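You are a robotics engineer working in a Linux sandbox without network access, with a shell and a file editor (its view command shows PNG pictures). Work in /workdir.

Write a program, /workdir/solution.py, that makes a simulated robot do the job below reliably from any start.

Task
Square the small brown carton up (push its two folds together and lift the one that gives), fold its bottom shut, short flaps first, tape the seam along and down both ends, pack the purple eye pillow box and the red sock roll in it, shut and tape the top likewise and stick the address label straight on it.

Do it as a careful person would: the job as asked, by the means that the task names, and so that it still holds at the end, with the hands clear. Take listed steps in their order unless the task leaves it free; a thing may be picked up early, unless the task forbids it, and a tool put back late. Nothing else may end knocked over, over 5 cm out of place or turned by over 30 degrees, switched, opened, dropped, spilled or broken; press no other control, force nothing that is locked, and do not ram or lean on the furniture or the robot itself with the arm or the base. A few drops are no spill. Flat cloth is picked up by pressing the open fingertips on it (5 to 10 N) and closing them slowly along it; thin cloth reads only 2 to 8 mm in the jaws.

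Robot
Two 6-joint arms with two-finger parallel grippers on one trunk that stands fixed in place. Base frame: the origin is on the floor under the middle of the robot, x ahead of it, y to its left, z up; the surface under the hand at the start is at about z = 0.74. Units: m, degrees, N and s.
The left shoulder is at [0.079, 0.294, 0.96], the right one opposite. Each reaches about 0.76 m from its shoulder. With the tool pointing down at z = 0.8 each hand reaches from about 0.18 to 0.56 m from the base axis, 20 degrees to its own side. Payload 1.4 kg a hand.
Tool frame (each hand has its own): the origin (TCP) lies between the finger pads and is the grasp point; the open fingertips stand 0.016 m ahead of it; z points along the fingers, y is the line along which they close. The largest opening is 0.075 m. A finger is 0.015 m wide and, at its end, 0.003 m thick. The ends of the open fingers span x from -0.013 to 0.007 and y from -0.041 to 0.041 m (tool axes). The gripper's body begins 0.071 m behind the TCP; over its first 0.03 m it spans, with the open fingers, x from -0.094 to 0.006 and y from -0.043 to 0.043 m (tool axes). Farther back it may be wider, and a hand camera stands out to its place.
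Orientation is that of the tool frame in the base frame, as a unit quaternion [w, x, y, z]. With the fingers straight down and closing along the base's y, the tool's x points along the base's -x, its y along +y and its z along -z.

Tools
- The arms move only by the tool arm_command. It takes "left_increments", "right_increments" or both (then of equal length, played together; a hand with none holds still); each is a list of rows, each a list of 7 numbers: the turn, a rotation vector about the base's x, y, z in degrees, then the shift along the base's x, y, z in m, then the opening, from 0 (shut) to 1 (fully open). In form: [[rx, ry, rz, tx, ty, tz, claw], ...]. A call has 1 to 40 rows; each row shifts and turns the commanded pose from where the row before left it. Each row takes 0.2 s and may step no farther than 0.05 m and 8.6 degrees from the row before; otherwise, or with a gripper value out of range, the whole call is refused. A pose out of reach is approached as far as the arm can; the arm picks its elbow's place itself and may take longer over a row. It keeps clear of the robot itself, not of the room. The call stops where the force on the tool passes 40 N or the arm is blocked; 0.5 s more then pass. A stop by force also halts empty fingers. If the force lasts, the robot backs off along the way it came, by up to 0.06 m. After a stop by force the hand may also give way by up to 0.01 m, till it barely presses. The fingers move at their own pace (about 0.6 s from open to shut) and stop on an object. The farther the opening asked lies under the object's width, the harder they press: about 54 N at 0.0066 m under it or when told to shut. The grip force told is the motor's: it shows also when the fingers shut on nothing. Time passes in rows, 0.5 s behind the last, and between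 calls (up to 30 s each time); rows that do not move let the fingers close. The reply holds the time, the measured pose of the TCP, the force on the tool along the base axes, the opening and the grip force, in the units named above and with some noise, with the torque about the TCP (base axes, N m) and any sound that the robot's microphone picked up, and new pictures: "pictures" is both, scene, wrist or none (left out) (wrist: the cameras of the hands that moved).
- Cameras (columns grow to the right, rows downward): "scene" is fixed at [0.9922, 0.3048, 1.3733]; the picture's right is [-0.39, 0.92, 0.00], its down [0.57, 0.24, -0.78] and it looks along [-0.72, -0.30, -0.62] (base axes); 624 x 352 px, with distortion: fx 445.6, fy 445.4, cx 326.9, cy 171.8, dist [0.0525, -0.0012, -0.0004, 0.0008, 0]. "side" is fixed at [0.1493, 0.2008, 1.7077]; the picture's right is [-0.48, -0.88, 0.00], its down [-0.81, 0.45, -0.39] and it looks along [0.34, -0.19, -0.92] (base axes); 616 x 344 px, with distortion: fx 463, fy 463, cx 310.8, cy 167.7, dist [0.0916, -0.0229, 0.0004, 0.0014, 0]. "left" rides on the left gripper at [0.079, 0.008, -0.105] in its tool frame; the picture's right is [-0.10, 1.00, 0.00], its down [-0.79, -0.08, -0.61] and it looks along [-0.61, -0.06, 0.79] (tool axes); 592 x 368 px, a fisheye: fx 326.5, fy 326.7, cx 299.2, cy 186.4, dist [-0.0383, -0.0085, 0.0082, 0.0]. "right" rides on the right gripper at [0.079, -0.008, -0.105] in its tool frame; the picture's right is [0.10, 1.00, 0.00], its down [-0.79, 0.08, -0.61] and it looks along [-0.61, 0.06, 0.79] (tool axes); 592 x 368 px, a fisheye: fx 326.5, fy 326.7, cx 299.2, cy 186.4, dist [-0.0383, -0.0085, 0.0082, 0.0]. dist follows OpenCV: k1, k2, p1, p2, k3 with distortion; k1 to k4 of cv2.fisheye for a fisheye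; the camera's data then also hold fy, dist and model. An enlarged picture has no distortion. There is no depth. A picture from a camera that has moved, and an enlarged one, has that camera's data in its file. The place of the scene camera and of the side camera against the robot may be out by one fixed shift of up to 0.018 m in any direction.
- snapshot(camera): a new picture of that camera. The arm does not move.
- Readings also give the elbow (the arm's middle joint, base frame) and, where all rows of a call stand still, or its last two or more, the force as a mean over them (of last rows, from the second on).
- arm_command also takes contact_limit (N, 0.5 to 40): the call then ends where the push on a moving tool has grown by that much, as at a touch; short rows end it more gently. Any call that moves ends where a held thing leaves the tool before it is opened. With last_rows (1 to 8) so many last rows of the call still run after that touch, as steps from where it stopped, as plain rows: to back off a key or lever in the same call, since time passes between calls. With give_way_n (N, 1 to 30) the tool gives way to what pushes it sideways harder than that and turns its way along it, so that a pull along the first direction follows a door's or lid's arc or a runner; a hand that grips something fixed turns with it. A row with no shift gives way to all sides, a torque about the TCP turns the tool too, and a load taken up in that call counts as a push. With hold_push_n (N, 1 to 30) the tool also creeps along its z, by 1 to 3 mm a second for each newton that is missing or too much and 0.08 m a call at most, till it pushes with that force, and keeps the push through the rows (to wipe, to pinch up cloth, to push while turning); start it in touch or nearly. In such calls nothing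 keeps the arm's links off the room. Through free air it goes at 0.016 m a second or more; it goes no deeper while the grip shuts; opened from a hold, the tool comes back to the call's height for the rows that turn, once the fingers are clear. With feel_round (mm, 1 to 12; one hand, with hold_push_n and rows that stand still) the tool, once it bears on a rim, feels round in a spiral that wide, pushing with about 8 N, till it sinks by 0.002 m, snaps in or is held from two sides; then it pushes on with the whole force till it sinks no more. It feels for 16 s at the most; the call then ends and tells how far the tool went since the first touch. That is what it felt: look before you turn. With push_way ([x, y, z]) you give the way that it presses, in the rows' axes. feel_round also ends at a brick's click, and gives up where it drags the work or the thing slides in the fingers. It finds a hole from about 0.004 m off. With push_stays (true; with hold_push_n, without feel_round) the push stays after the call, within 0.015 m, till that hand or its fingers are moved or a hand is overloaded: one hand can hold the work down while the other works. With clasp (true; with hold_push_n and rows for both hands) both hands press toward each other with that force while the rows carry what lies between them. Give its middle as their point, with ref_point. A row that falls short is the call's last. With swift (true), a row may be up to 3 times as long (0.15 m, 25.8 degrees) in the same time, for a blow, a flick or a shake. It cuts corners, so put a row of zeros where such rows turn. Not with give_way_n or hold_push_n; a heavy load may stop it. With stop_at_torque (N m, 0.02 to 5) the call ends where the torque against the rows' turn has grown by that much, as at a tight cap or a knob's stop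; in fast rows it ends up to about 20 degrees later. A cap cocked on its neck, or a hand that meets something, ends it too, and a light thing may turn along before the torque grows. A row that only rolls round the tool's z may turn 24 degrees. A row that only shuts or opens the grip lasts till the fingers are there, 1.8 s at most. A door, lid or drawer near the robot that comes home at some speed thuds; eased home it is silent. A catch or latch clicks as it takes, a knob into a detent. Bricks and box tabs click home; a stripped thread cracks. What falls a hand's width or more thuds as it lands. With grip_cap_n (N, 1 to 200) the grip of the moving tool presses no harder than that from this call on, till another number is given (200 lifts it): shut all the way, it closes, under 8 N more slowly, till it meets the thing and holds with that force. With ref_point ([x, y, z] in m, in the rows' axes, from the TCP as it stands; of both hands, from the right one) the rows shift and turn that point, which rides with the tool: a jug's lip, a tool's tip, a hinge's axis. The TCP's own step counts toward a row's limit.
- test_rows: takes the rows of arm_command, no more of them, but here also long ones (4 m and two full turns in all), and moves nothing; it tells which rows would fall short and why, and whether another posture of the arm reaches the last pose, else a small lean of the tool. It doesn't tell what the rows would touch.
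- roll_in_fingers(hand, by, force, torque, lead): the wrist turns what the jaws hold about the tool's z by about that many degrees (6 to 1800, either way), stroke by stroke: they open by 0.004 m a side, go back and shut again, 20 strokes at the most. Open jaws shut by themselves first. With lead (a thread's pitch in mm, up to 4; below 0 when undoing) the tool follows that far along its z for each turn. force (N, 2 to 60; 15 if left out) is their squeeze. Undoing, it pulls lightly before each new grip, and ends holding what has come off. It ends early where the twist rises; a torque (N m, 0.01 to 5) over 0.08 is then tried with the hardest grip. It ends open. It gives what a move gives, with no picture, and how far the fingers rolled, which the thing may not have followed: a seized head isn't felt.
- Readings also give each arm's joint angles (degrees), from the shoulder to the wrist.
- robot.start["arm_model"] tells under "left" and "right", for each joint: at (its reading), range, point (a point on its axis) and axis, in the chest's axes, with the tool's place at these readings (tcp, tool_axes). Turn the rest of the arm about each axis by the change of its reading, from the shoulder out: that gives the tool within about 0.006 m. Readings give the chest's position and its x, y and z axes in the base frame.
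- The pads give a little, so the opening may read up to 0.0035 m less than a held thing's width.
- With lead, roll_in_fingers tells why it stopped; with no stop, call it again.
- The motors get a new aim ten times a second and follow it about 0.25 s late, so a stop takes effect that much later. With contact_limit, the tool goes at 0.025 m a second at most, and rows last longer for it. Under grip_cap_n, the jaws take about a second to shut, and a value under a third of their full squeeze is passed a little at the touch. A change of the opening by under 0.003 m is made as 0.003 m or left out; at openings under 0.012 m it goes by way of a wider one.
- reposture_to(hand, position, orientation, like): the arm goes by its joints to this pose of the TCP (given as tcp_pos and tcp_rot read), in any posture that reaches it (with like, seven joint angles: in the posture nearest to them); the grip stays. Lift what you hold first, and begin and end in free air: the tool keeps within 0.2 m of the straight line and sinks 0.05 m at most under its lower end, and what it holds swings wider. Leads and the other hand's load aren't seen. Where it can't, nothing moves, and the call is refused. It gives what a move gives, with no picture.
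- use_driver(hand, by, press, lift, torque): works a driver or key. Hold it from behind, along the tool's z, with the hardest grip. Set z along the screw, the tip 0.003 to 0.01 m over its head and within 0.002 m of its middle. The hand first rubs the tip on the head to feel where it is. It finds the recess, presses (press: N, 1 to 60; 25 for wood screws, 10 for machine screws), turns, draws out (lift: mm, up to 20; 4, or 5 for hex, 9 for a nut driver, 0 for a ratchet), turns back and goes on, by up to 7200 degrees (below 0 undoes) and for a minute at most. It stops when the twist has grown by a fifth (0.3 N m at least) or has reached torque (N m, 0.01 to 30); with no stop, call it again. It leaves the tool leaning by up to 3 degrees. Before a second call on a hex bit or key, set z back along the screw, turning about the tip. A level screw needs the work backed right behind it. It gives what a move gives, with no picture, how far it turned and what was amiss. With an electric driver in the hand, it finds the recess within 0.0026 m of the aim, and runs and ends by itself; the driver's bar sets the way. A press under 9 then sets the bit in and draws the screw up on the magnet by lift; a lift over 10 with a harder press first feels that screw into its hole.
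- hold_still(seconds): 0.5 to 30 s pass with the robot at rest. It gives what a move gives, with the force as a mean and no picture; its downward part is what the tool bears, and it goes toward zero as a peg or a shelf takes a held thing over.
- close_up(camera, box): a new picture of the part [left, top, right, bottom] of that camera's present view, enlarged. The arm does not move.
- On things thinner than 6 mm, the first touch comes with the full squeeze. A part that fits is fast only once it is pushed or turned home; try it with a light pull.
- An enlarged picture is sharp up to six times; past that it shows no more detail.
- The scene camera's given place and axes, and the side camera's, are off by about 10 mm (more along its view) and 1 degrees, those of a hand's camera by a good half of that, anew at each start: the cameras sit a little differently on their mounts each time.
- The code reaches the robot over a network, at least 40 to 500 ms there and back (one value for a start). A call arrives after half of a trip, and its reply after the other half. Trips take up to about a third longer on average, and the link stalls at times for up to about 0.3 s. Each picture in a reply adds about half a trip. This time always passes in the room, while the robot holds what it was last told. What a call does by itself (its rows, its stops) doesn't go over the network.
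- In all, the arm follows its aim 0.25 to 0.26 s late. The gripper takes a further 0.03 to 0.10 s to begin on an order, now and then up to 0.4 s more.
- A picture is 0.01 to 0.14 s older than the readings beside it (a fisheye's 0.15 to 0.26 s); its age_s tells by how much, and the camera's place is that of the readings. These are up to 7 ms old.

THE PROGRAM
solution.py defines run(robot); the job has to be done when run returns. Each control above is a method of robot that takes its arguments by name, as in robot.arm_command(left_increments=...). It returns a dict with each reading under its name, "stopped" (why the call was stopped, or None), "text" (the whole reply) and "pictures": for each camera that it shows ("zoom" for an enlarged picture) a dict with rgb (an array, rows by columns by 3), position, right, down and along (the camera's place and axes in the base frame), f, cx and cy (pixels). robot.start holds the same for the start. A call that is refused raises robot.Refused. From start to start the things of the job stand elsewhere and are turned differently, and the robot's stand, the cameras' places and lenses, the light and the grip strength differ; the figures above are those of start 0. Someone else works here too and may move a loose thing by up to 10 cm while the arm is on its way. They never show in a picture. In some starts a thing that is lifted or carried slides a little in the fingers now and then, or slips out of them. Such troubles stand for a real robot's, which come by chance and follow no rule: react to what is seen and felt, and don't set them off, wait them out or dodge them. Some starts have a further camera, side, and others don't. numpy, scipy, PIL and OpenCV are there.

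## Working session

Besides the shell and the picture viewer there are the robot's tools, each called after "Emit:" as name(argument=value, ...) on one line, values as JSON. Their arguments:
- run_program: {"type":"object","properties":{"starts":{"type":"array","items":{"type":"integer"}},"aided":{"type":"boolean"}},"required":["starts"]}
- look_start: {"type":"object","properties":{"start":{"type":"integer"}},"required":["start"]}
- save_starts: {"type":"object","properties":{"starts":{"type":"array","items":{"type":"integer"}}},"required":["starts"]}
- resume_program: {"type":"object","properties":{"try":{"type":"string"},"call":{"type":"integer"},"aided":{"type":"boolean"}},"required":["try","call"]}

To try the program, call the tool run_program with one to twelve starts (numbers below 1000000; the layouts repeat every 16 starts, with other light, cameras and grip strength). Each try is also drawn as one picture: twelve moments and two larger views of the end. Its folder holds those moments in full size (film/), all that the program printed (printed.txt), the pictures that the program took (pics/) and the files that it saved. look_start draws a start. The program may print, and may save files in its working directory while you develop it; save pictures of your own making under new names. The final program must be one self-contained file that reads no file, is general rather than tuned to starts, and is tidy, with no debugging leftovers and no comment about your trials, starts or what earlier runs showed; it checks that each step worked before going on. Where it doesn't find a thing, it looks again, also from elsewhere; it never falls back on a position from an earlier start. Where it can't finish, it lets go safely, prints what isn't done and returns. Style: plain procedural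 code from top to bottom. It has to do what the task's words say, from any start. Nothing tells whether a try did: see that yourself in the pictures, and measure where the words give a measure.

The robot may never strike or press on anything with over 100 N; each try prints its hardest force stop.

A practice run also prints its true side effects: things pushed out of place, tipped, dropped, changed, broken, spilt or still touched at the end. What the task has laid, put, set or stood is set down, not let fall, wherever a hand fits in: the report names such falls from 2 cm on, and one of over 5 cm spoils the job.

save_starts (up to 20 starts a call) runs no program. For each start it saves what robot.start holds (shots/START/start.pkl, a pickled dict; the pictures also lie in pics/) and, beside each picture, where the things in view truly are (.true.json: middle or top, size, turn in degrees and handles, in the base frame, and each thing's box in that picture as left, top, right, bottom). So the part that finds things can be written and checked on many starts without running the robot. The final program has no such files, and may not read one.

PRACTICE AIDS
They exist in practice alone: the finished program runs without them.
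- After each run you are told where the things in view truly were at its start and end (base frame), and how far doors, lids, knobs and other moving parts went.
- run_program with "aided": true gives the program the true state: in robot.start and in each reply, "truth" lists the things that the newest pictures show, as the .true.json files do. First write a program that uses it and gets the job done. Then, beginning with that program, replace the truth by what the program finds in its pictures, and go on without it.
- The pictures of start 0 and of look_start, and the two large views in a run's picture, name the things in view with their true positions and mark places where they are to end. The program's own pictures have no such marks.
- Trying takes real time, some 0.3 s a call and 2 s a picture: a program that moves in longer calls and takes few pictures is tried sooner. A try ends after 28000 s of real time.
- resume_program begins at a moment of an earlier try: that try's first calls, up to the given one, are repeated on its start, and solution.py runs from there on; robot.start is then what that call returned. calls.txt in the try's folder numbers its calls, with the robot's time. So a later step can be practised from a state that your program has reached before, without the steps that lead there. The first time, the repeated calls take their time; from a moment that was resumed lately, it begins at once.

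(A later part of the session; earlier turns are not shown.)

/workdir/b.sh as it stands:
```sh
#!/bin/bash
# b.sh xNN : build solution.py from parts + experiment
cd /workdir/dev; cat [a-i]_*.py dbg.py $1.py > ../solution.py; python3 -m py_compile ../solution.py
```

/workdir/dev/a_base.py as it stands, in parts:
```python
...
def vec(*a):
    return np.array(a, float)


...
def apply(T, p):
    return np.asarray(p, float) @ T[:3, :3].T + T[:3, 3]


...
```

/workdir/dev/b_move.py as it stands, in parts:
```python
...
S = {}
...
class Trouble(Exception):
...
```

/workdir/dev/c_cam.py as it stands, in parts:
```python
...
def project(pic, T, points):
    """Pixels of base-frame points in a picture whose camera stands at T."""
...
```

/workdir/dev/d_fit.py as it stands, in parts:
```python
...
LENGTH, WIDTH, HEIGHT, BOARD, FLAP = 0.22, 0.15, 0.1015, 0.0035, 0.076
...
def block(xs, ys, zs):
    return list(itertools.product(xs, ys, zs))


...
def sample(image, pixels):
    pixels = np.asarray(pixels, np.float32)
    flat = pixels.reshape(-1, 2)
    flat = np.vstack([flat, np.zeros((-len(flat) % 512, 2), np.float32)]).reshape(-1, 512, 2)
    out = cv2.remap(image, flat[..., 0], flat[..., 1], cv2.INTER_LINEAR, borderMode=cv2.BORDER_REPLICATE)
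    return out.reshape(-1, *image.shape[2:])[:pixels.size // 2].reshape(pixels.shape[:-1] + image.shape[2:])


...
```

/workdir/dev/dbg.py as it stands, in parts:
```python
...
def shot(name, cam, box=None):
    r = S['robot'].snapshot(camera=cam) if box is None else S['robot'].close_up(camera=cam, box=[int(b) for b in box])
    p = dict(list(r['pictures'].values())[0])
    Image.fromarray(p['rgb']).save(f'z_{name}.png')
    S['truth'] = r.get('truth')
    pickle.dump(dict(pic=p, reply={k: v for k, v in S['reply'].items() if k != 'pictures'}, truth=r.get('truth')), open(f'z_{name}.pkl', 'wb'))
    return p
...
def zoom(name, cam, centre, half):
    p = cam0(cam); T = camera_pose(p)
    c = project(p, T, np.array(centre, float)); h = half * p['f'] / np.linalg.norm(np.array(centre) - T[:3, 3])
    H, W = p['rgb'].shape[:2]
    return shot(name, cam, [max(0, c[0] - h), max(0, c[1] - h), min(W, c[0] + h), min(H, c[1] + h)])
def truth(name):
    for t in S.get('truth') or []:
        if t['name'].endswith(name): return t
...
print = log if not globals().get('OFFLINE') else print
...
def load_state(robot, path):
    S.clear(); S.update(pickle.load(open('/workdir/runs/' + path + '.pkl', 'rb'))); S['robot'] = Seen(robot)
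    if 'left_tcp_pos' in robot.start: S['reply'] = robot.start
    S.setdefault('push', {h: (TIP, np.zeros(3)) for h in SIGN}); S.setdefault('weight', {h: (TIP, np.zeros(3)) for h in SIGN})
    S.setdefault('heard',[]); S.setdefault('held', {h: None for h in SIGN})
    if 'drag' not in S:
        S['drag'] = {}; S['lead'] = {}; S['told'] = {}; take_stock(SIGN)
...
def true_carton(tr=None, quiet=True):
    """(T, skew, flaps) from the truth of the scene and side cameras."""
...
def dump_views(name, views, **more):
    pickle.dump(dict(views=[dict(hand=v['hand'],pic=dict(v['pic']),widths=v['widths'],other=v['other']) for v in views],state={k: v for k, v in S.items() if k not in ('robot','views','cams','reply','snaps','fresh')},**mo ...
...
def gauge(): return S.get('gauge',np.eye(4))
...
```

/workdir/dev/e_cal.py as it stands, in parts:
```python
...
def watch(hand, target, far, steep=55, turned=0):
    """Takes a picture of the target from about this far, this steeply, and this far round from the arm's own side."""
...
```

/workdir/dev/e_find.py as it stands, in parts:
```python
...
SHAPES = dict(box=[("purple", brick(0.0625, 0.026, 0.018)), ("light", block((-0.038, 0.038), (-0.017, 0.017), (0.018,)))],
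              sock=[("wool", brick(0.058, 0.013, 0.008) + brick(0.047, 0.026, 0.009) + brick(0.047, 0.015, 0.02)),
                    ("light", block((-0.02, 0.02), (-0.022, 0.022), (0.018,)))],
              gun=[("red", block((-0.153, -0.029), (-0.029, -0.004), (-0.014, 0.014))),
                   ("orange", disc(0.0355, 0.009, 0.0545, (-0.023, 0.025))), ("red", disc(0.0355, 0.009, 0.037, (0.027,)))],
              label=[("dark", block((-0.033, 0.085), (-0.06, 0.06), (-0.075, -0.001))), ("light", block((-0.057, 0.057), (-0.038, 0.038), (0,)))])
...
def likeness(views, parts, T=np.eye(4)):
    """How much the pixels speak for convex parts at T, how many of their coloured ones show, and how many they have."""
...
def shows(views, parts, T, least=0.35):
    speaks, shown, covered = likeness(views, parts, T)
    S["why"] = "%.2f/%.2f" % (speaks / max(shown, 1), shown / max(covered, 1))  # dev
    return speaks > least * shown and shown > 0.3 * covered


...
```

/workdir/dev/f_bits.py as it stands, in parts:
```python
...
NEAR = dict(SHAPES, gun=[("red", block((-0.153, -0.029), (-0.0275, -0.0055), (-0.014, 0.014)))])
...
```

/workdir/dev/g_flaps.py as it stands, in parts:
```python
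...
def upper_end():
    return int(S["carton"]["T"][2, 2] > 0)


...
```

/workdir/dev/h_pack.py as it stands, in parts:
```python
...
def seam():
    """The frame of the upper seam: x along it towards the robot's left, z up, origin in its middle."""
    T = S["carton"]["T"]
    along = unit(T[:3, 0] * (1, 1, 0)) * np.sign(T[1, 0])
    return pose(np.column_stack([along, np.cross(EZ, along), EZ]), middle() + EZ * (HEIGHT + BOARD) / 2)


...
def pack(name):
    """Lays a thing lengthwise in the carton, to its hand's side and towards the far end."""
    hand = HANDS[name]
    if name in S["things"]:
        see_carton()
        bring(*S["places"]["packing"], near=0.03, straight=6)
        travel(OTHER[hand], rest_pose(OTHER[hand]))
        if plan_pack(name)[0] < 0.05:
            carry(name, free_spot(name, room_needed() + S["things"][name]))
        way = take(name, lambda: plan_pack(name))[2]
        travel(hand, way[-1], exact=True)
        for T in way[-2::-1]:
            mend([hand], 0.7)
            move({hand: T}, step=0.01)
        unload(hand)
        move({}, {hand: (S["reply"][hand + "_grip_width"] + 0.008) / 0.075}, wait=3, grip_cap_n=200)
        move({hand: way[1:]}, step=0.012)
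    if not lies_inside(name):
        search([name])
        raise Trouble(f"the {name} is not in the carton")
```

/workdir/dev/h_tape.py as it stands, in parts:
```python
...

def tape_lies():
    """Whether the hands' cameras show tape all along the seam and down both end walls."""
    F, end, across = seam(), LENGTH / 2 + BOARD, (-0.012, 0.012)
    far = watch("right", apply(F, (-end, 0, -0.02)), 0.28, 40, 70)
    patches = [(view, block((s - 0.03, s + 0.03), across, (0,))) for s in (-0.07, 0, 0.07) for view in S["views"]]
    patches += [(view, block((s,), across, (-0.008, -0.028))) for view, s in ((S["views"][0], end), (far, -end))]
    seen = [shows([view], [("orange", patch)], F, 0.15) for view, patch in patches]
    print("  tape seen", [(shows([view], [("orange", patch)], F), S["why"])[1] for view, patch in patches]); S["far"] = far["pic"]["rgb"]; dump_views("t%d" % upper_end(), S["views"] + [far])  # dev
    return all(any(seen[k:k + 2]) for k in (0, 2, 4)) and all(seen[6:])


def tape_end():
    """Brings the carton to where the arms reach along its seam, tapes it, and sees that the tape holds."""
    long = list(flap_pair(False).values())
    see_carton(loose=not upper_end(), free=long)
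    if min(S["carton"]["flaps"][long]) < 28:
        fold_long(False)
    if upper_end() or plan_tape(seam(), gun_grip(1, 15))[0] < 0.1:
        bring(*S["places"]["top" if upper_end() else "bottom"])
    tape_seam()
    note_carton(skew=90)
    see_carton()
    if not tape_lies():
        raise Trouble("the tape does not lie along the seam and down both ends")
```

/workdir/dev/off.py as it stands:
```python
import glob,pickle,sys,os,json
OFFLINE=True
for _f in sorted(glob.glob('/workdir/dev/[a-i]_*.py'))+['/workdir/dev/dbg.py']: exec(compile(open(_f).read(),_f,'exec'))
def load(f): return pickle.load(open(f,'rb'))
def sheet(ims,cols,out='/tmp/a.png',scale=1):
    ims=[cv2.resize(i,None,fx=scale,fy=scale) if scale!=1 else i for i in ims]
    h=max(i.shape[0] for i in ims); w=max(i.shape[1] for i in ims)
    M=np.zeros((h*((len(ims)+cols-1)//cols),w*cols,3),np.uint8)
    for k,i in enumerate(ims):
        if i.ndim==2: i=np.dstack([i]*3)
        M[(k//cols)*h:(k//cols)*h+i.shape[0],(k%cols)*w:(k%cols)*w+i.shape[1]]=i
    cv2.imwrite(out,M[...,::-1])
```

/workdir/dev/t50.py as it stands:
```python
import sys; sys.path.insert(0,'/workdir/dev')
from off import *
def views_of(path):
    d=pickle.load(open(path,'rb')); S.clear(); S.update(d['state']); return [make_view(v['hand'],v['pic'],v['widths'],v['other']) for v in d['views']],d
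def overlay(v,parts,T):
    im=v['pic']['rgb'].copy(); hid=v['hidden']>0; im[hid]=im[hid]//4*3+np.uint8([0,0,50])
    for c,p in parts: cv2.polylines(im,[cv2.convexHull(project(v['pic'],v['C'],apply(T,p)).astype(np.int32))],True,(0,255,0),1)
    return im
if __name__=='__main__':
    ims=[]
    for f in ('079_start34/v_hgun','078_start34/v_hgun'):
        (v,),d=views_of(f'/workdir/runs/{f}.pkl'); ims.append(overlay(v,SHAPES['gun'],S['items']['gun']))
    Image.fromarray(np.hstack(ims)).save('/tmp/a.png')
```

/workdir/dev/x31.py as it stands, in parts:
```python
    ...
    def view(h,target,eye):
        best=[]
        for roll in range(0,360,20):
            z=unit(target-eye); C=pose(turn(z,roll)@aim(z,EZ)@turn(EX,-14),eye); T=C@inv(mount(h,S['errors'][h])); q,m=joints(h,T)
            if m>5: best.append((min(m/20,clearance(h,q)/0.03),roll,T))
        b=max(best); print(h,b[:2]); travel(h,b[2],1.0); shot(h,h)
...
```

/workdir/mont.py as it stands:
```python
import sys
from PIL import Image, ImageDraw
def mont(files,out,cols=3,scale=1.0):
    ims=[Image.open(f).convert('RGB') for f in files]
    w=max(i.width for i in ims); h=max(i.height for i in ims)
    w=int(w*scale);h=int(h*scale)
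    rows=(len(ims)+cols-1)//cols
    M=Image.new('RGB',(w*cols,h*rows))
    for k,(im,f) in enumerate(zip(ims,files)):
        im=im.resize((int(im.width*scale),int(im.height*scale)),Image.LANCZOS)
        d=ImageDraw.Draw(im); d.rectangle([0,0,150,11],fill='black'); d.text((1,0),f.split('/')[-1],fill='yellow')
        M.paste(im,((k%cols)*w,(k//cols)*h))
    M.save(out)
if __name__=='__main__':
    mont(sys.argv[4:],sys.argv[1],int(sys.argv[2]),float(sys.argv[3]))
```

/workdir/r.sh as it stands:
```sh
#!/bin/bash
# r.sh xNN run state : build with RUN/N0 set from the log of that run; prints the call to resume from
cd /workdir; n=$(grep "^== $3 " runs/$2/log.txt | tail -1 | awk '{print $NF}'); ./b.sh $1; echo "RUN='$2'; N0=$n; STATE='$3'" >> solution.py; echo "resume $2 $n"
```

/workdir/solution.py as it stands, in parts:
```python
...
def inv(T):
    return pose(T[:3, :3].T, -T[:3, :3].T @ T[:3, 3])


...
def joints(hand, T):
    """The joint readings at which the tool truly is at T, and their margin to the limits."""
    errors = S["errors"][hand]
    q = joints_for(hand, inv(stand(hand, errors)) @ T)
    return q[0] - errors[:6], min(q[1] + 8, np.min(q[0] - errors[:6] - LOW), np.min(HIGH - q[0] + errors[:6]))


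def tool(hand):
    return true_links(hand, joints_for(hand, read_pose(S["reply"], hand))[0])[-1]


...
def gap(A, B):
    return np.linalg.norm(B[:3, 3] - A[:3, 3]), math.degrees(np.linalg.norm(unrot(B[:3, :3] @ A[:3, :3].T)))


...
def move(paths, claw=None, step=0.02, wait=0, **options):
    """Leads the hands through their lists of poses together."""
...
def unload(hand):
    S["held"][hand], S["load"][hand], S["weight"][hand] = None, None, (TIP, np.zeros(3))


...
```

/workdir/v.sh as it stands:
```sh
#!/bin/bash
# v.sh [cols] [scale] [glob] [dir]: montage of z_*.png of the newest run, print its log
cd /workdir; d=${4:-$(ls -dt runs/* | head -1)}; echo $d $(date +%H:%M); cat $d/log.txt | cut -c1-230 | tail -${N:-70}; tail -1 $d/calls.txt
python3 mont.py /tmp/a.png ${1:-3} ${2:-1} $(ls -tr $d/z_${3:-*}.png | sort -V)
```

View /tmp/a.png

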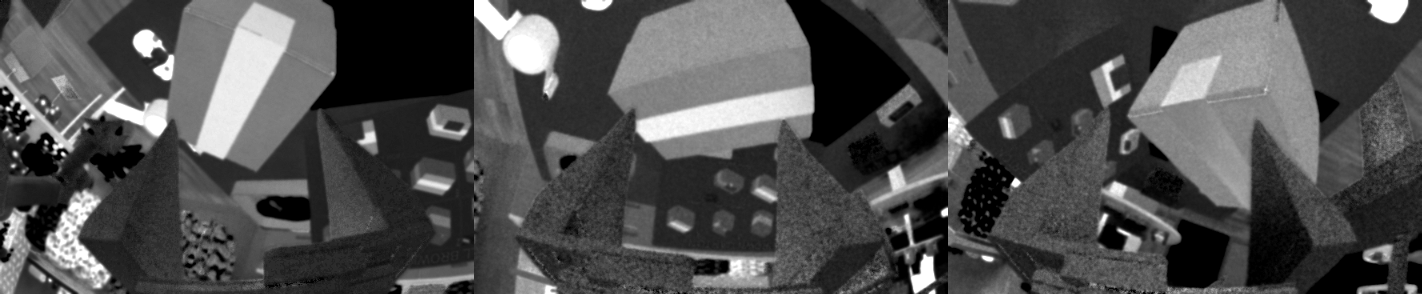

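```bash
cd /workdir/dev; python3 - <<'E'
s=open('h_tape.py').read()
old=s[s.index('def tape_lies():'):s.index('def tape_end():')]
new='''def leg_contrast(view, end):
    """How much the middle of an end wall, just under the rim, differs from the card on both sides of it."""
    strips = (apply(seam(), block((end * (LENGTH / 2 + BOARD),), w + vec(-0.005, 0, 0.005), (-0.012, -0.018, -0.024))) for w in (0, -0.04, 0.04))
    tape, *card = (np.median(sample(view["tone"], project(view["pic"], view["C"], points)), 0) for points in strips)
    return np.linalg.norm(tape - card, axis=1).min()


def tape_lies():
    """Whether the hands' cameras show tape all along the seam and down both end walls."""
    F = seam()
    far = watch("right", apply(F, (-LENGTH / 2, 0, -0.02)), 0.28, 40, 70)
    patches = [[("orange", block((s - 0.03, s + 0.03), (-0.012, 0.012), (0,)))] for s in (-0.07, 0, 0.07)]
    print("  tape seen", [(shows([view], patch, F), S["why"])[1] for patch in patches for view in S["views"]], leg_contrast(far, -1), leg_contrast(S["views"][0], 1)); S["far"] = far["pic"]["rgb"]; dump_views("t%d" % upper_end(), S["views"] + [far])  # dev
    along = all(any(shows([view], patch, F, 0.1) for view in S["views"] + [far]) for patch in patches)
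    return along and min(leg_contrast(far, -1), leg_contrast(S["views"][0], 1)) > 0.05


'''
s=s.replace(old,new); open('h_tape.py','w').write(s)
E
cat > t58.py <<'E'
from t50 import *
views,d=views_of('../runs/082_start34/v_t0.pkl'); print(leg_contrast(views[2],-1),leg_contrast(views[0],1))
views,d=views_of('../runs/082_start34/v_c09.pkl'); print(leg_contrast(views[0],1))
for f in ('078_start33/v_c07','078_start35/v_c08','078_start35/v_c07'):
    views,d=views_of(f'../runs/{f}.pkl'); print(leg_contrast(views[0],1))
E
python3 t58.py; cd ..; ./r.sh x50 078_start34 long
```

```text
0.10919223 0.40387046
0.015922362
0.017031183
0.0074484586
0.011999143
resume 078_start34 225
```

Emit:
resume_program(try="078_start34", call=225, aided=true)

```text
start 34: the program ran to its end; ended at 744 s after 210 calls; force stops 0; side effects: mail socks was dropped, not set down; red sock roll was let fall 6 cm into its place; picture: runs/083_start34/film.png
truly, at the start (base frame, m): small brown carton middle [0.379, 0.129, 0.742], turned -89.0 degrees; purple eye pillow box middle [0.356, 0.342, 0.758], turned 92.0 degrees; small brown carton inside top [0.334, 0.128, 0.818], turned -89.0 degrees; red sock roll middle [0.371, -0.178, 0.76], turned -87.0 degrees; address label middle [0.499, 0.44, 0.815], turned -105.0 degrees; small brown carton back bottom flap middle [0.292, -0.022, 0.751], turned to 0.0 degrees (shut 90.0, open 0.0); small brown carton back wall middle [0.381, -0.021, 0.751], turned to 178.0 degrees (shut 90.0, open 0.0); small brown carton left bottom flap middle [0.294, 0.163, 0.748], turned to 0.0 degrees (shut 90.0, open 0.0); small brown carton front bottom flap middle [0.29, 0.128, 0.742], turned to 0.0 degrees (shut 90.0, open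 0.0); small brown carton right wall middle [0.381, -0.056, 0.744], turned to 2.0 degrees (shut 90.0, open 0.0); small brown carton left wall middle [0.379, 0.164, 0.748], turned to 2.0 degrees (shut 90.0, open 0.0); label feeder middle [0.525, 0.433, 0.777], turned -105.0 degrees; small brown carton left top flap middle [0.464, 0.165, 0.748], turned to 0.0 degrees (shut 90.0, open 0.0); small brown carton back top flap middle [0.47, -0.02, 0.751], turned to 0.0 degrees (shut 90.0, open 0.0); small brown carton front top flap middle [0.468, 0.13, 0.742], turned to 0.0 degrees (shut 90.0, open 0.0)
truly, at the end (base frame, m): small brown carton middle [0.508, 0.031, 0.792], turned -53.0 degrees; purple eye pillow box middle [0.437, -0.06, 0.765], turned 38.0 degrees; small brown carton inside top [0.447, -0.015, 0.748], turned -53.0 degrees; red sock roll middle [0.506, -0.031, 0.767], turned -141.0 degrees; address label middle [0.499, 0.44, 0.815], turned -105.0 degrees; small brown carton front top flap middle [0.507, 0.031, 0.881], turned to 0.6 degrees (shut 90.0, open 0.0); small brown carton back top flap middle [0.385, -0.06, 0.881], turned to 1.1 degrees (shut 90.0, open 0.0); small brown carton left top flap middle [0.379, 0.075, 0.877], turned to -0.6 degrees (shut 90.0, open 0.0); small brown carton right top flap middle [0.514, -0.105, 0.877], turned to -1.4 degrees (shut 90.0, open 0.0); small brown carton back wall middle [0.385, -0.061, 0.792], turned to 89.7 degrees (shut 90.0, open 0.0); small brown carton left wall middle [0.379, 0.074, 0.792], turned to 90.3 degrees (shut 90.0, open 0.0); small brown carton right wall middle [0.513, -0.104, 0.792], turned to 90.3 degrees (shut 90.0, open 0.0); small brown carton front bottom flap middle [0.477,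 0.008, 0.742], turned to 90.1 degrees (shut 90.0, open 0.0); small brown carton back bottom flap middle [0.415, -0.038, 0.742], turned to 90.2 degrees (shut 90.0, open 0.0); small brown carton left bottom flap middle [0.402, 0.044, 0.746], turned to 89.9 degrees (shut 90.0, open 0.0); small brown carton right bottom flap middle [0.491, -0.074, 0.746], turned to 89.9 degrees (shut 90.0, open 0.0)
truly, parts that move: small brown carton back bottom flap turns from 90 (shut) to 0 (open) degrees: 0 at the start, 0 to 90.3 on the way, 90.2 at the end; small brown carton back wall turns from 90 (shut) to 0 (open) degrees: 178 at the start, 89.5 to 178 on the way, 89.7 at the end; small brown carton left bottom flap turns from 90 (shut) to 0 (open) degrees: 0 at the start, 0 to 90.1 on the way, 89.9 at the end; small brown carton front bottom flap turns from 90 (shut) to 0 (open) degrees: 0 at the start, 0 to 90.3 on the way, 90.1 at the end; small brown carton right wall turns from 90 (shut) to 0 (open) degrees: 2 at the start, 2 to 90.5 on the way, 90.3 at the end; small brown carton left wall turns from 90 (shut) to 0 (open) degrees: 2 at the start, 2 to 90.5 on the way, 90.3 at the end; small brown carton left top flap turns from 90 (shut) to 0 (open) degrees: 0 at the start, -2 to 1.3 on the way, -0.6 at the end; small brown carton back top flap turns from 90 (shut) to 0 (open) degrees: 0 at the start, 0 to 1.8 on the way, 1.1 at the end
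```

```bash
cd /workdir; ./v.sh 1 0.8 | cut -c1-200 | grep -v "^heard"
```

```text
runs/083_start34 06:13
9 see t 392 mid [ 0.434 -0.111  0.867] hd 43.2 sk 90.9 sh 0.72 [39 90 45 90] | off [ 1 -1  0] 0.2 sk 90 [38 87 45 88]
tape 0.61 -50 58 [0.61 1.01 1.04 0.72]
gun [ 0.537 -0.468] 50 0.68/0.98 off [ 6 -4  0] 0.5 tilt 0
took gun 0.79 0.0218
  slid [-0.5   0.25 -1.  ]
[ 0.124 -0.056 58.    -4.     0.   ] roller [123.   1. -57.] g 58 F [ 5. -1. -1.] C [ 3. -1. -0.] [90. 90. 90. 90.] slip [6. 0. 5.]
  ! 82 503.0 heard: snap
10 see t 543 mid [ 0.434 -0.109  0.867] hd 45.9 sk 90.0 sh 0.62 [90 90 90 90] | off [ 0 -1  0] 2.6 sk 90 [90 90 90 90]
  tape seen ['1.00/1.00', '1.00/1.00', '1.00/1.00', '1.00/1.00', '1.00/1.00', '0.86/1.00'] 0.11714643 0.40580624
== tape1 t 548 real 288 call 326
  slide left 0.06
  slide right 0.4
11 see t 582 mid [ 0.434 -0.028  0.867] hd -0.0 sk 90.0 sh 0.69 [90 90 90 90] | off [-1  2  0] 1.0 sk 90 [90 90 90 90]
roll 0.35 [ 0.4591 -0.0277  0.8185]
12 see t 619 mid [ 0.458 -0.025  0.819] hd -0.0 sk 90.0 sh 0.77 [90 90 90 90] | off [1 2 0] 1.1 sk 90 [90 90 90 90]
stand up 0.95 left (15, -1, 0.035, 26) [0.425  0.01   0.7925]
13 see t 647 mid [0.426 0.01  0.792] hd 41.0 sk 90.0 sh 0.77 [0 0 0 0] | off [-1  2  0] 0.7 sk 90 [1 1 1 0]
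== turned t 647 real 121 call 376
14 see t 650 mid [0.428 0.009 0.792] hd 40.9 sk 90.0 sh 0.78 [0 0 0 0] | off [0 1 0] 0.8 sk 90 [1 1 1 0]
box [0.357 0.349] 3 0.81/1.00 off [-3 -2  0] -0.1 tilt 0
took box 0.25 0.051
  inside box 4236
== box t 698 real 59 call 408
15 see t 704 mid [0.427 0.01  0.792] hd 40.4 sk 90.0 sh 0.76 [0 0 0 0] | off [-1  2  0] 1.3 sk 90 [1 1 1 0]
sock [ 0.383 -0.322] 2 0.58/1.00 off [ 1 -3  0] -1.3 tilt 0
took sock 0.25 0.0513
TROUBLE the right hand finds no place to look from [('stage', 2449), ('<lambda>', 2249), ('pack', 1991), ('lies_inside', 1967), ('watch', 713)]
435 744.1 s arm_command
```

```bash
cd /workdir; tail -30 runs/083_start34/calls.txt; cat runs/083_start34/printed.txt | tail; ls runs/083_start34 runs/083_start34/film
```

```text
406 693.8 s arm_command
407 698.1 s arm_command
408 698.2 s snapshot
409 701.3 s arm_command
410 701.5 s snapshot
411 704.3 s arm_command
412 704.4 s snapshot
413 707.6 s arm_command
414 710.4 s arm_command
415 710.5 s snapshot
416 712.4 s arm_command
417 712.5 s snapshot
418 714.5 s arm_command
419 715.3 s arm_command
420 716.1 s arm_command
421 717.0 s arm_command
422 720.6 s arm_command
423 722.3 s arm_command
424 726.8 s arm_command
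425 727.6 s arm_command
426 728.9 s arm_command
427 730.1 s arm_command
428 731.4 s arm_command
429 732.6 s arm_command
430 733.8 s arm_command
431 735.1 s arm_command
432 736.3 s arm_command
433 737.7 s arm_command
434 739.3 s arm_command
435 744.1 s arm_command
runs/083_start34:
box.pkl
calls.txt
film
film.png
log.txt
pics
printed.txt
solution.py
tape1.pkl
trouble.pkl
turned.pkl
v_c09.pkl
v_c10.pkl
v_c11.pkl
v_c12.pkl
v_c13.pkl
v_c14.pkl
v_c15.pkl
v_hbox.pkl
v_hgun.pkl
v_hsock.pkl
v_pbox.pkl
v_t0.pkl
z_tape1.png

runs/083_start34/film:
00_390s.png
01_414s.png
02_437s.png
03_487s.png
04_498s.png
05_525s.png
06_558s.png
07_588s.png
08_622s.png
09_694s.png
10_731s.png
11_744s.png
```

View /workdir/runs/083_start34/film.png

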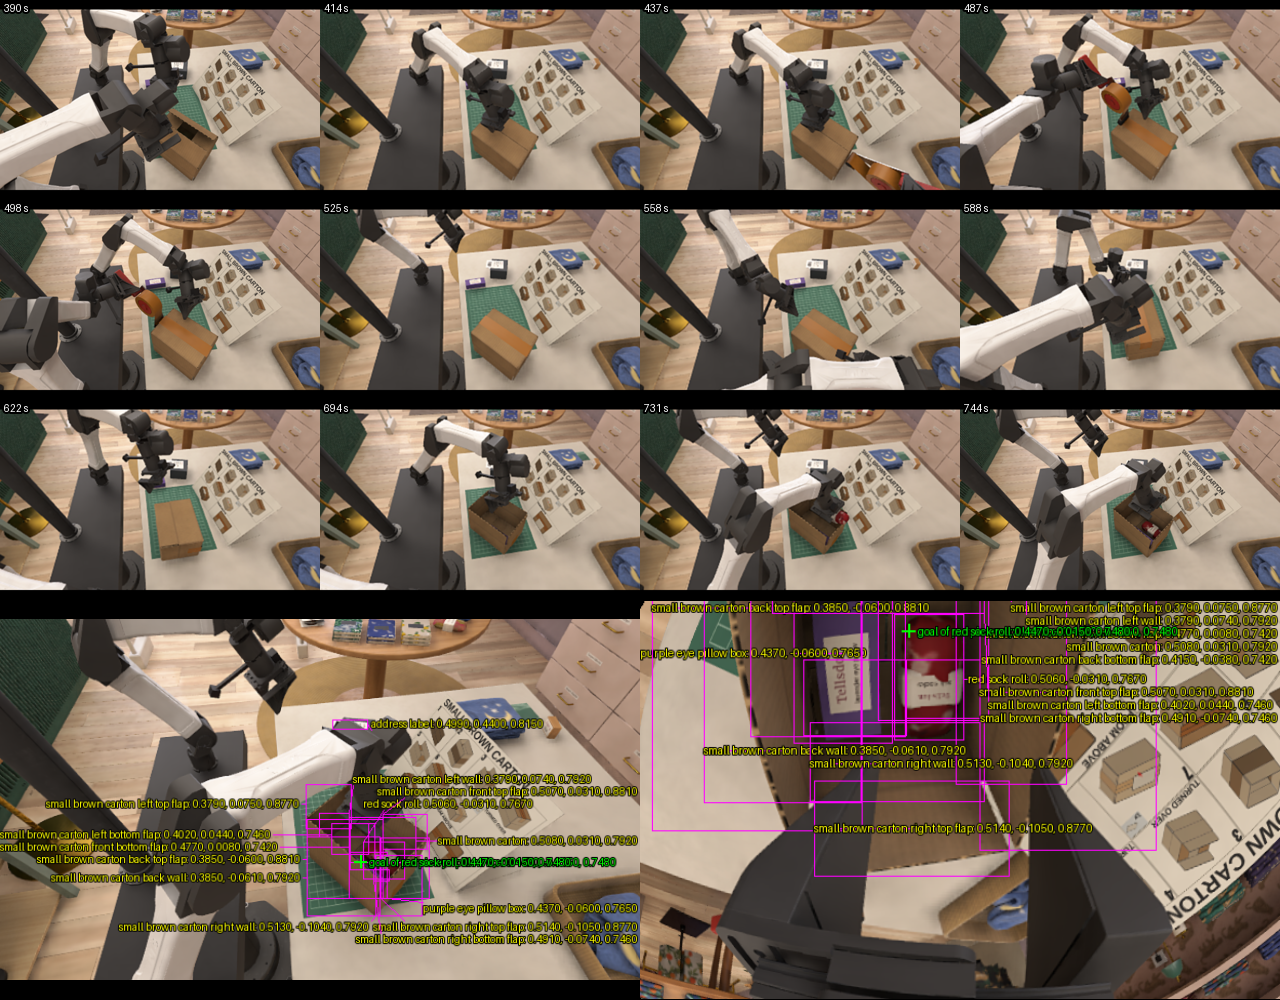

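```bash
cd /workdir/dev; python3 - <<'E'
s=open('h_pack.py').read()
s=s.replace("""            move({hand: T}, step=0.01)
        unload(hand)""","""            move({hand: T}, step=0.01)
            trace_pack(hand, T)  # dev
        unload(hand)""")
open('h_pack.py','w').write(s)
s=open('dbg.py').read()
s+='''def trace_pack(h,T):
    if not globals().get('TRACE'): return
    F=seam(); c=true_carton(); E=gauge()@c['T']; M=tool(h); name,K=S['held'][h]; t=truth(dict(sock='sock roll',box='pillow box')[name])
    print('  aim',(apply(inv(F),T[:3,3])*1000).round(),'z',(F[:3,:3].T@T[:3,2]).round(2),'x',(F[:3,:3].T@T[:3,0]).round(2),'err',((M-T)[:3,3]@F[:3,:3]*1000).round(),round(gap(M,T)[1],1),'m',round(joints(h,T)[1]),'C',((E-S['carton']['T'])[:3,3]@F[:3,:3]*1000).round(),c['flaps'][4:].round(),'it',t and ((apply(gauge(),t['centre'])-(M@inv(K))[:3,3])@F[:3,:3]*1000).round())
    S['k']=S.get('k',0)+1
    if S['k']>2: zoom('d%d'%S['k'],'scene',F[:3,3]+(0,0,0.08),0.17)
'''
open('dbg.py','w').write(s)
E
cd ..; ./r.sh x50 083_start34 box; echo "TRACE=1; LAST='sock'" >> solution.py
```

```text
resume 083_start34 408
```

Emit:
resume_program(try="083_start34", call=408, aided=true)

```text
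start 34: the program ran to its end; ended at 750 s after 51 calls; force stops 0; side effects: mail socks was dropped, not set down; red sock roll was let fall 5 cm into its place; picture: runs/084_start34/film.png
truly, at the start (base frame, m): small brown carton middle [0.379, 0.129, 0.742], turned -89.0 degrees; purple eye pillow box middle [0.356, 0.342, 0.758], turned 92.0 degrees; small brown carton inside top [0.334, 0.128, 0.818], turned -89.0 degrees; red sock roll middle [0.371, -0.178, 0.76], turned -87.0 degrees; address label middle [0.499, 0.44, 0.815], turned -105.0 degrees; small brown carton back bottom flap middle [0.292, -0.022, 0.751], turned to 0.0 degrees (shut 90.0, open 0.0); small brown carton back wall middle [0.381, -0.021, 0.751], turned to 178.0 degrees (shut 90.0, open 0.0); small brown carton left bottom flap middle [0.294, 0.163, 0.748], turned to 0.0 degrees (shut 90.0, open 0.0); small brown carton front bottom flap middle [0.29, 0.128, 0.742], turned to 0.0 degrees (shut 90.0, open 0.0); small brown carton right wall middle [0.381, -0.056, 0.744], turned to 2.0 degrees (shut 90.0, open 0.0); small brown carton left wall middle [0.379, 0.164, 0.748], turned to 2.0 degrees (shut 90.0, open 0.0); label feeder middle [0.525, 0.433, 0.777], turned -105.0 degrees; small brown carton left top flap middle [0.464, 0.165, 0.748], turned to 0.0 degrees (shut 90.0, open 0.0); small brown carton back top flap middle [0.47, -0.02, 0.751], turned to 0.0 degrees (shut 90.0, open 0.0); small brown carton front top flap middle [0.468, 0.13, 0.742], turned to 0.0 degrees (shut 90.0, open 0.0)
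truly, at the end (base frame, m): small brown carton middle [0.52, 0.024, 0.792], turned -55.0 degrees; purple eye pillow box middle [0.448, -0.066, 0.765], turned 34.0 degrees; small brown carton inside top [0.457, -0.02, 0.748], turned -55.0 degrees; red sock roll middle [0.508, -0.045, 0.767], turned -145.0 degrees; address label middle [0.499, 0.44, 0.815], turned -105.0 degrees; small brown carton back top flap middle [0.395, -0.063, 0.881], turned to 1.1 degrees (shut 90.0, open 0.0); small brown carton front top flap middle [0.52, 0.024, 0.881], turned to 0.6 degrees (shut 90.0, open 0.0); small brown carton left top flap middle [0.394, 0.071, 0.877], turned to 1.4 degrees (shut 90.0, open 0.0); small brown carton right top flap middle [0.522, -0.112, 0.877], turned to -1.3 degrees (shut 90.0, open 0.0); small brown carton back wall middle [0.394, -0.063, 0.792], turned to 89.7 degrees (shut 90.0, open 0.0); small brown carton left wall middle [0.393, 0.072, 0.792], turned to 90.3 degrees (shut 90.0, open 0.0); small brown carton right wall middle [0.521, -0.111, 0.792], turned to 90.3 degrees (shut 90.0, open 0.0); small brown carton left bottom flap middle [0.415, 0.041, 0.746], turned to 89.9 degrees (shut 90.0, open 0.0); small brown carton back bottom flap middle [0.425, -0.041, 0.742], turned to 90.2 degrees (shut 90.0, open 0.0); small brown carton front bottom flap middle [0.489, 0.002, 0.742], turned to 90.2 degrees (shut 90.0, open 0.0); small brown carton right bottom flap middle [0.5, -0.08, 0.746], turned to 89.9 degrees (shut 90.0, open 0.0)
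truly, parts that move: small brown carton back bottom flap turns from 90 (shut) to 0 (open) degrees: 0 at the start, -5.4 to 90.3 on the way, 90.2 at the end; small brown carton back wall turns from 90 (shut) to 0 (open) degrees: 178 at the start, 45 to 178 on the way, 89.7 at the end; small brown carton left bottom flap turns from 90 (shut) to 0 (open) degrees: 0 at the start, 0 to 147.3 on the way, 89.9 at the end; small brown carton front bottom flap turns from 90 (shut) to 0 (open) degrees: 0 at the start, -6.5 to 90.3 on the way, 90.2 at the end; small brown carton right wall turns from 90 (shut) to 0 (open) degrees: 2 at the start, 2 to 135 on the way, 90.3 at the end; small brown carton left wall turns from 90 (shut) to 0 (open) degrees: 2 at the start, 2 to 135 on the way, 90.3 at the end; small brown carton left top flap turns from 90 (shut) to 0 (open) degrees: 0 at the start, 0 to 10.3 on the way, 1.4 at the end; small brown carton back top flap turns from 90 (shut) to 0 (open) degrees: 0 at the start, 0 to 8.9 on the way, 1.1 at the end
```

```bash
cd /workdir; ./v.sh 3 0.7 | cut -c1-220
```

```text
runs/084_start34 09:19
15 see t 704 mid [0.427 0.01  0.792] hd 40.2 sk 90.0 sh 0.76 [0 0 0 0] | off [-1  2  0] 1.4 sk 90 [1 1 1 0]
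sock [ 0.383 -0.322] 2 0.58/1.00 off [ 1 -3  0] -0.5 tilt 0
took sock 0.25 0.0513
  aim [-10. -13. 111.] z [-0.12 -0.26 -0.96] x [ 0.99 -0.04 -0.12] err [-1.  0.  3.] 0.5 m 17 C [-2.  0. -0.] [1. 1. 1. 0.] it [-60.  -3.  -1.]
  aim [-10. -18.  87.] z [-0.12 -0.26 -0.96] x [ 0.99 -0.04 -0.12] err [-1. -3.  6.] 1.0 m 22 C [-2.  0. -0.] [ 1.  1.  1. -4.] it [-64.  -1.  11.]
  aim [-10. -18.  63.] z [-0.12 -0.26 -0.96] x [ 0.99 -0.04 -0.12] err [  1. -10.   5.] 2.2 m 27 C [-3. -0. -0.] [ 1.  1.  1. -4.] it [-65.   4.  27.]
  aim [-10. -18.  39.] z [-0.12 -0.26 -0.96] x [ 0.99 -0.04 -0.12] err [ 0. -0.  2.] 0.2 m 32 C [-3.  0.  0.] [ 1.  1.  1. -5.] it [-60.   8.  40.]
  aim [-10. -23.  14.] z [-0.12 -0.3  -0.94] x [ 0.99 -0.05 -0.11] err [ 0.  3. -1.] 1.1 m 35 C [-30. -14.  -0.] [ 1.  1.  1. -1.] it [-60.  10.  39.]
  aim [-11. -23.  -9.] z [-0.07 -0.25 -0.96] x [ 1.   -0.04 -0.06] err [ 2.  5. -9.] 1.6 m 35 C [-30. -14.  -0.] [ 1.  1.  1. -1.] it [-62.   8.  36.]
  aim [-17. -23. -33.] z [-0.12 -0.25 -0.96] x [ 0.99 -0.04 -0.12] err [ 3. -2.  7.] 1.6 m 36 C [-34. -14.  -0.] [ 1.  3.  1. -1.] it [-60.   8.  39.]
  aim [-23. -28. -58.] z [-0.17 -0.25 -0.95] x [ 0.98 -0.04 -0.17] err [ 9. -4. 19.] 3.9 m 36 C [-34. -14.  -0.] [ 1. 10.  1. -1.] it [-59.   9.  40.]
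TROUBLE the right hand finds no place to look from [('stage', 2450), ('<lambda>', 2250), ('pack', 1992), ('lies_inside', 1967), ('watch', 713)]
459 749.5 s arm_command
```

View /tmp/a.png

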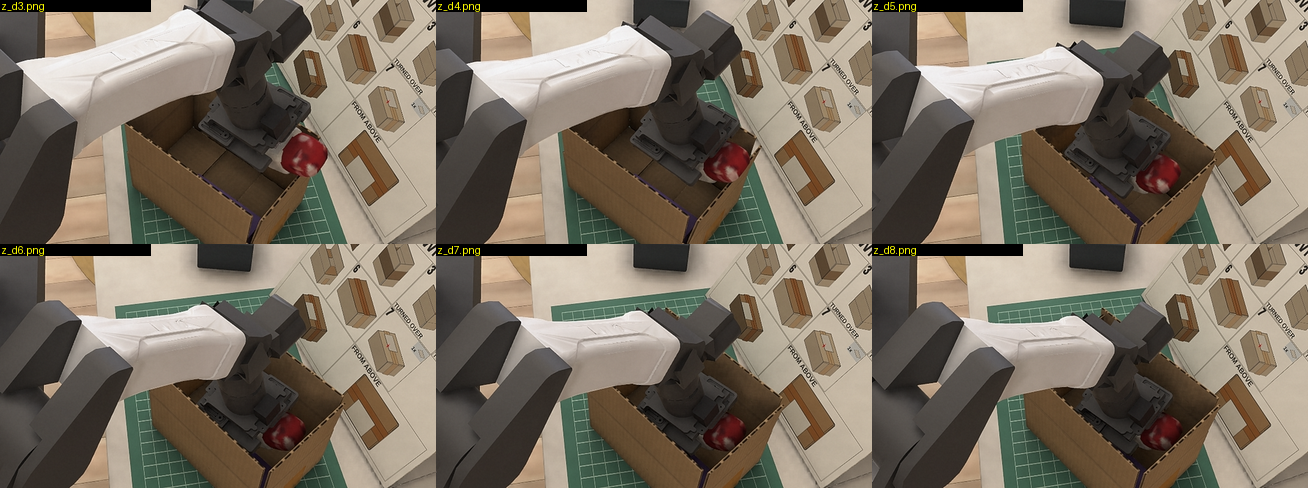

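```bash
cd /workdir/dev; cat > t58.py <<'E'
from t50 import *
ims=[]
for f,n in (('084_start34/v_hsock','sock'),('083_start34/v_hbox','box')):
    (v,),d=views_of(f'/workdir/runs/{f}.pkl'); ims.append(overlay(v,SHAPES[n],S['items'][n])); print(S['items'][n][:3,3], inv(S['items'][n])@v['T'], [ (k,t['centre']) for k,t in S['known'].items() if 'sock' in k], likeness([v],NEAR[n],S['items'][n]))
sheet(ims,2)
E
python3 t58.py; ls ../runs/084_start34/pics | head -30; cat ../runs/084_start34/calls.txt | head -20
```

```text
[ 0.383 -0.322  0.76 ] [[-0.9847 -0.0021  0.174  -0.0215]
 [-0.0021  1.      0.      0.0005]
 [-0.174  -0.0003 -0.9848  0.0812]
 [ 0.      0.      0.      1.    ]] [('red sock roll', [0.375, -0.325, 0.76])] [ 6050.2645 10158.     10158.    ]
[0.357 0.349 0.758] [[-0.9838 -0.0031  0.1794 -0.0191]
 [-0.0034  1.     -0.0016 -0.0015]
 [-0.1794 -0.0022 -0.9838  0.0847]
 [ 0.      0.      0.      1.    ]] [('red sock roll', [0.375, -0.325, 0.76])] [ 8899.383 10483.    11092.   ]
457_left.json
457_left.png
459_left.json
459_left.png
461_right.json
461_right.png
464_right.json
464_right.png
468_right.json
468_right.png
477_scene.json
477_scene.png
478_side.json
478_side.png
480_scene.json
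480_scene.png
481_side.json
481_side.png
483_scene.json
483_scene.png
484_side.json
484_side.png
485_scene.json
485_scene.png
486_zoom.json
486_zoom.png
488_scene.json
488_scene.png
489_side.json
489_side.png
1 1.6 s arm_command
2 3.5 s arm_command
3 3.6 s snapshot
4 3.8 s snapshot
5 6.1 s arm_command
6 13.4 s arm_command
7 13.5 s snapshot
8 15.9 s arm_command
9 16.1 s snapshot
10 24.3 s arm_command
11 24.4 s snapshot
12 26.8 s arm_command
13 27.0 s snapshot
14 29.4 s arm_command
15 29.5 s snapshot
16 33.1 s arm_command
17 33.2 s snapshot
18 38.5 s arm_command
19 38.6 s snapshot
20 42.5 s arm_command
```

View /tmp/a.png

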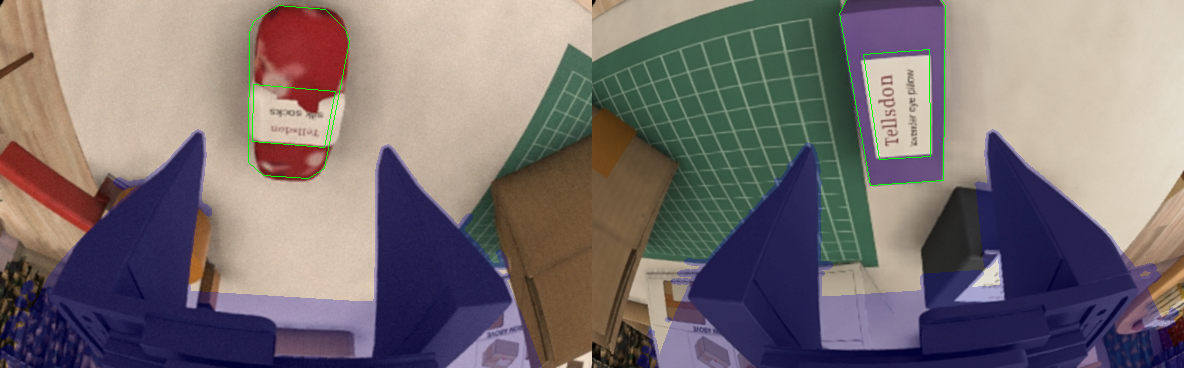

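```bash
cd /workdir/dev; cat > x51.py <<'E'
RUN=None
@guarded
def run(robot):
    global move
    load_state(robot,RUN+'/'+STATE); S['n0']=N0
    plain=move; n=[0]
    def traced(paths,*a,**k):
        if S['held']['right'] and isinstance(paths.get('right'),list) and len(paths['right'])>6:
            P=paths['right']
            for i in range(0,len(P),4): traced({'right':P[i:i+4]},*a,**k)
            return
        plain(paths,*a,**k)
        if S['held']['right'] or S['claw']['right']<0.1:
            p=shot('s%d'%n[0],'right'); n[0]+=1; t=truth('sock roll'); M=tool('right')
            print(S['reply']['time'],M[:3,3].round(3),M[:3,2].round(2),t and (apply(inv(M)@gauge(),t['centre'])*1000).round(),t and t['tilt'],S['reply']['right_grip_width'],S['reply']['right_finger_force'])
            if n[0]>9: raise Trouble('enough')
    move=traced
    pack('sock')
E
cd ..; ./r.sh x51 083_start34 box
```

```text
resume 083_start34 408
```

Emit:
resume_program(try="083_start34", call=408, aided=true)

```text
start 34: the program ran to its end; ended at 736 s after 32 calls; force stops 0; side effects: mail socks is still touched; picture: runs/085_start34/film.png
truly, at the start (base frame, m): small brown carton middle [0.379, 0.129, 0.742], turned -89.0 degrees; purple eye pillow box middle [0.356, 0.342, 0.758], turned 92.0 degrees; small brown carton inside top [0.334, 0.128, 0.818], turned -89.0 degrees; red sock roll middle [0.371, -0.178, 0.76], turned -87.0 degrees; address label middle [0.499, 0.44, 0.815], turned -105.0 degrees; small brown carton back bottom flap middle [0.292, -0.022, 0.751], turned to 0.0 degrees (shut 90.0, open 0.0); small brown carton back wall middle [0.381, -0.021, 0.751], turned to 178.0 degrees (shut 90.0, open 0.0); small brown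 carton left bottom flap middle [0.294, 0.163, 0.748], turned to 0.0 degrees (shut 90.0, open 0.0); small brown carton front bottom flap middle [0.29, 0.128, 0.742], turned to 0.0 degrees (shut 90.0, open 0.0); small brown carton right wall middle [0.381, -0.056, 0.744], turned to 2.0 degrees (shut 90.0, open 0.0); small brown carton left wall middle [0.379, 0.164, 0.748], turned to 2.0 degrees (shut 90.0, open 0.0); label feeder middle [0.525, 0.433, 0.777], turned -105.0 degrees; small brown carton left top flap middle [0.464, 0.165, 0.748], turned to 0.0 degrees (shut 90.0, open 0.0); small brown carton back top flap middle [0.47, -0.02, 0.751], turned to 0.0 degrees (shut 90.0, open 0.0); small brown carton front top flap middle [0.468, 0.13, 0.742], turned to 0.0 degrees (shut 90.0, open 0.0)
truly, at the end (base frame, m): small brown carton middle [0.487, 0.05, 0.792], turned -50.0 degrees; purple eye pillow box middle [0.422, -0.045, 0.765], turned 39.0 degrees; small brown carton inside top [0.428, 0.002, 0.748], turned -50.0 degrees; red sock roll middle [0.494, -0.04, 0.934], turned -140.0 degrees; address label middle [0.499, 0.44, 0.815], turned -105.0 degrees; small brown carton front top flap middle [0.487, 0.05, 0.881], turned to 0.6 degrees (shut 90.0, open 0.0); small brown carton back top flap middle [0.369, -0.046, 0.881], turned to 1.1 degrees (shut 90.0, open 0.0); small brown carton right top flap middle [0.501, -0.087, 0.877], turned to -4.6 degrees (shut 90.0, open 0.0); small brown carton left top flap middle [0.356, 0.087, 0.877], turned to 1.0 degrees (shut 90.0, open 0.0); small brown carton back wall middle [0.368, -0.047, 0.792], turned to 89.7 degrees (shut 90.0, open 0.0); small brown carton right wall middle [0.499, -0.084, 0.792], turned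 to 90.3 degrees (shut 90.0, open 0.0); small brown carton left wall middle [0.356, 0.088, 0.792], turned to 90.3 degrees (shut 90.0, open 0.0); small brown carton front bottom flap middle [0.457, 0.026, 0.742], turned to 90.2 degrees (shut 90.0, open 0.0); small brown carton back bottom flap middle [0.397, -0.023, 0.742], turned to 90.2 degrees (shut 90.0, open 0.0); small brown carton right bottom flap middle [0.475, -0.055, 0.746], turned to 89.9 degrees (shut 90.0, open 0.0); small brown carton left bottom flap middle [0.38, 0.058, 0.746], turned to 89.9 degrees (shut 90.0, open 0.0)
truly, parts that move: small brown carton back bottom flap turns from 90 (shut) to 0 (open) degrees: 0 at the start, 0 to 90.2 on the way, 90.2 at the end; small brown carton back wall turns from 90 (shut) to 0 (open) degrees: 178 at the start, 89.7 to 178 on the way, 89.7 at the end; small brown carton left bottom flap turns from 90 (shut) to 0 (open) degrees: 0 at the start, 0 to 89.9 on the way, 89.9 at the end; small brown carton front bottom flap turns from 90 (shut) to 0 (open) degrees: 0 at the start, 0 to 90.2 on the way, 90.2 at the end; small brown carton right wall turns from 90 (shut) to 0 (open) degrees: 2 at the start, 2 to 90.3 on the way, 90.3 at the end; small brown carton left wall turns from 90 (shut) to 0 (open) degrees: 2 at the start, 2 to 90.3 on the way, 90.3 at the end; small brown carton left top flap turns from 90 (shut) to 0 (open) degrees: 0 at the start, 0 to 1 on the way, 1 at the end; small brown carton back top flap turns from 90 (shut) to 0 (open) degrees: 0 at the start, 0 to 1.1 on the way, 1.1 at the end
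```

```bash
cd /workdir; ./v.sh 4 0.5 | cut -c1-220
```

```text
runs/085_start34 09:21
15 see t 704 mid [0.426 0.01  0.792] hd 40.2 sk 90.0 sh 0.76 [0 0 0 0] | off [-2  2  0] 1.5 sk 90 [1 1 1 0]
sock [ 0.383 -0.321] 2 0.58/1.00 off [ 0 -2  0] -1.3 tilt 0
719.8 [ 0.372 -0.321  0.774] [ 0.17  0.01 -0.98] [-64.   6.  25.] 0 0.0517 13.9
took sock 0.25 0.0517
721.8 [ 0.37  -0.32   0.831] [ 0.16  0.02 -0.99] [-62.   5.  25.] 1 0.0517 13.4
723.7 [ 0.415 -0.296  0.858] [ 0.29 -0.04 -0.96] [-63.   4.  26.] 7 0.0517 13.4
725.6 [ 0.469 -0.262  0.902] [ 0.42 -0.08 -0.91] [-61.   2.  30.] 14 0.0517 12.5
727.4 [ 0.516 -0.168  0.962] [ 0.5  -0.03 -0.87] [-63.   1.  29.] 24 0.0517 13.2
729.2 [ 0.49  -0.032  0.995] [ 0.45  0.09 -0.89] [-63.   3.  30.] 26 0.0517 13.6
730.8 [0.438 0.009 0.977] [ 0.3   0.09 -0.95] [-62.   1.  34.] 20 0.0517 13.3
732.1 [0.443 0.011 0.978] [ 0.31  0.11 -0.94] [-60.   2.  33.] 21 0.0517 12.4
733.9 [0.445 0.015 0.963] [ 0.3   0.08 -0.95] [-64.   1.  29.] 17 0.0517 12.3
735.4 [0.452 0.019 0.94 ] [ 0.3   0.09 -0.95] [-68.   0.  14.] 18 0.0517 13.1
TROUBLE enough [('pack', 1987), ('traced', 2482)]
440 735.5 s snapshot
```

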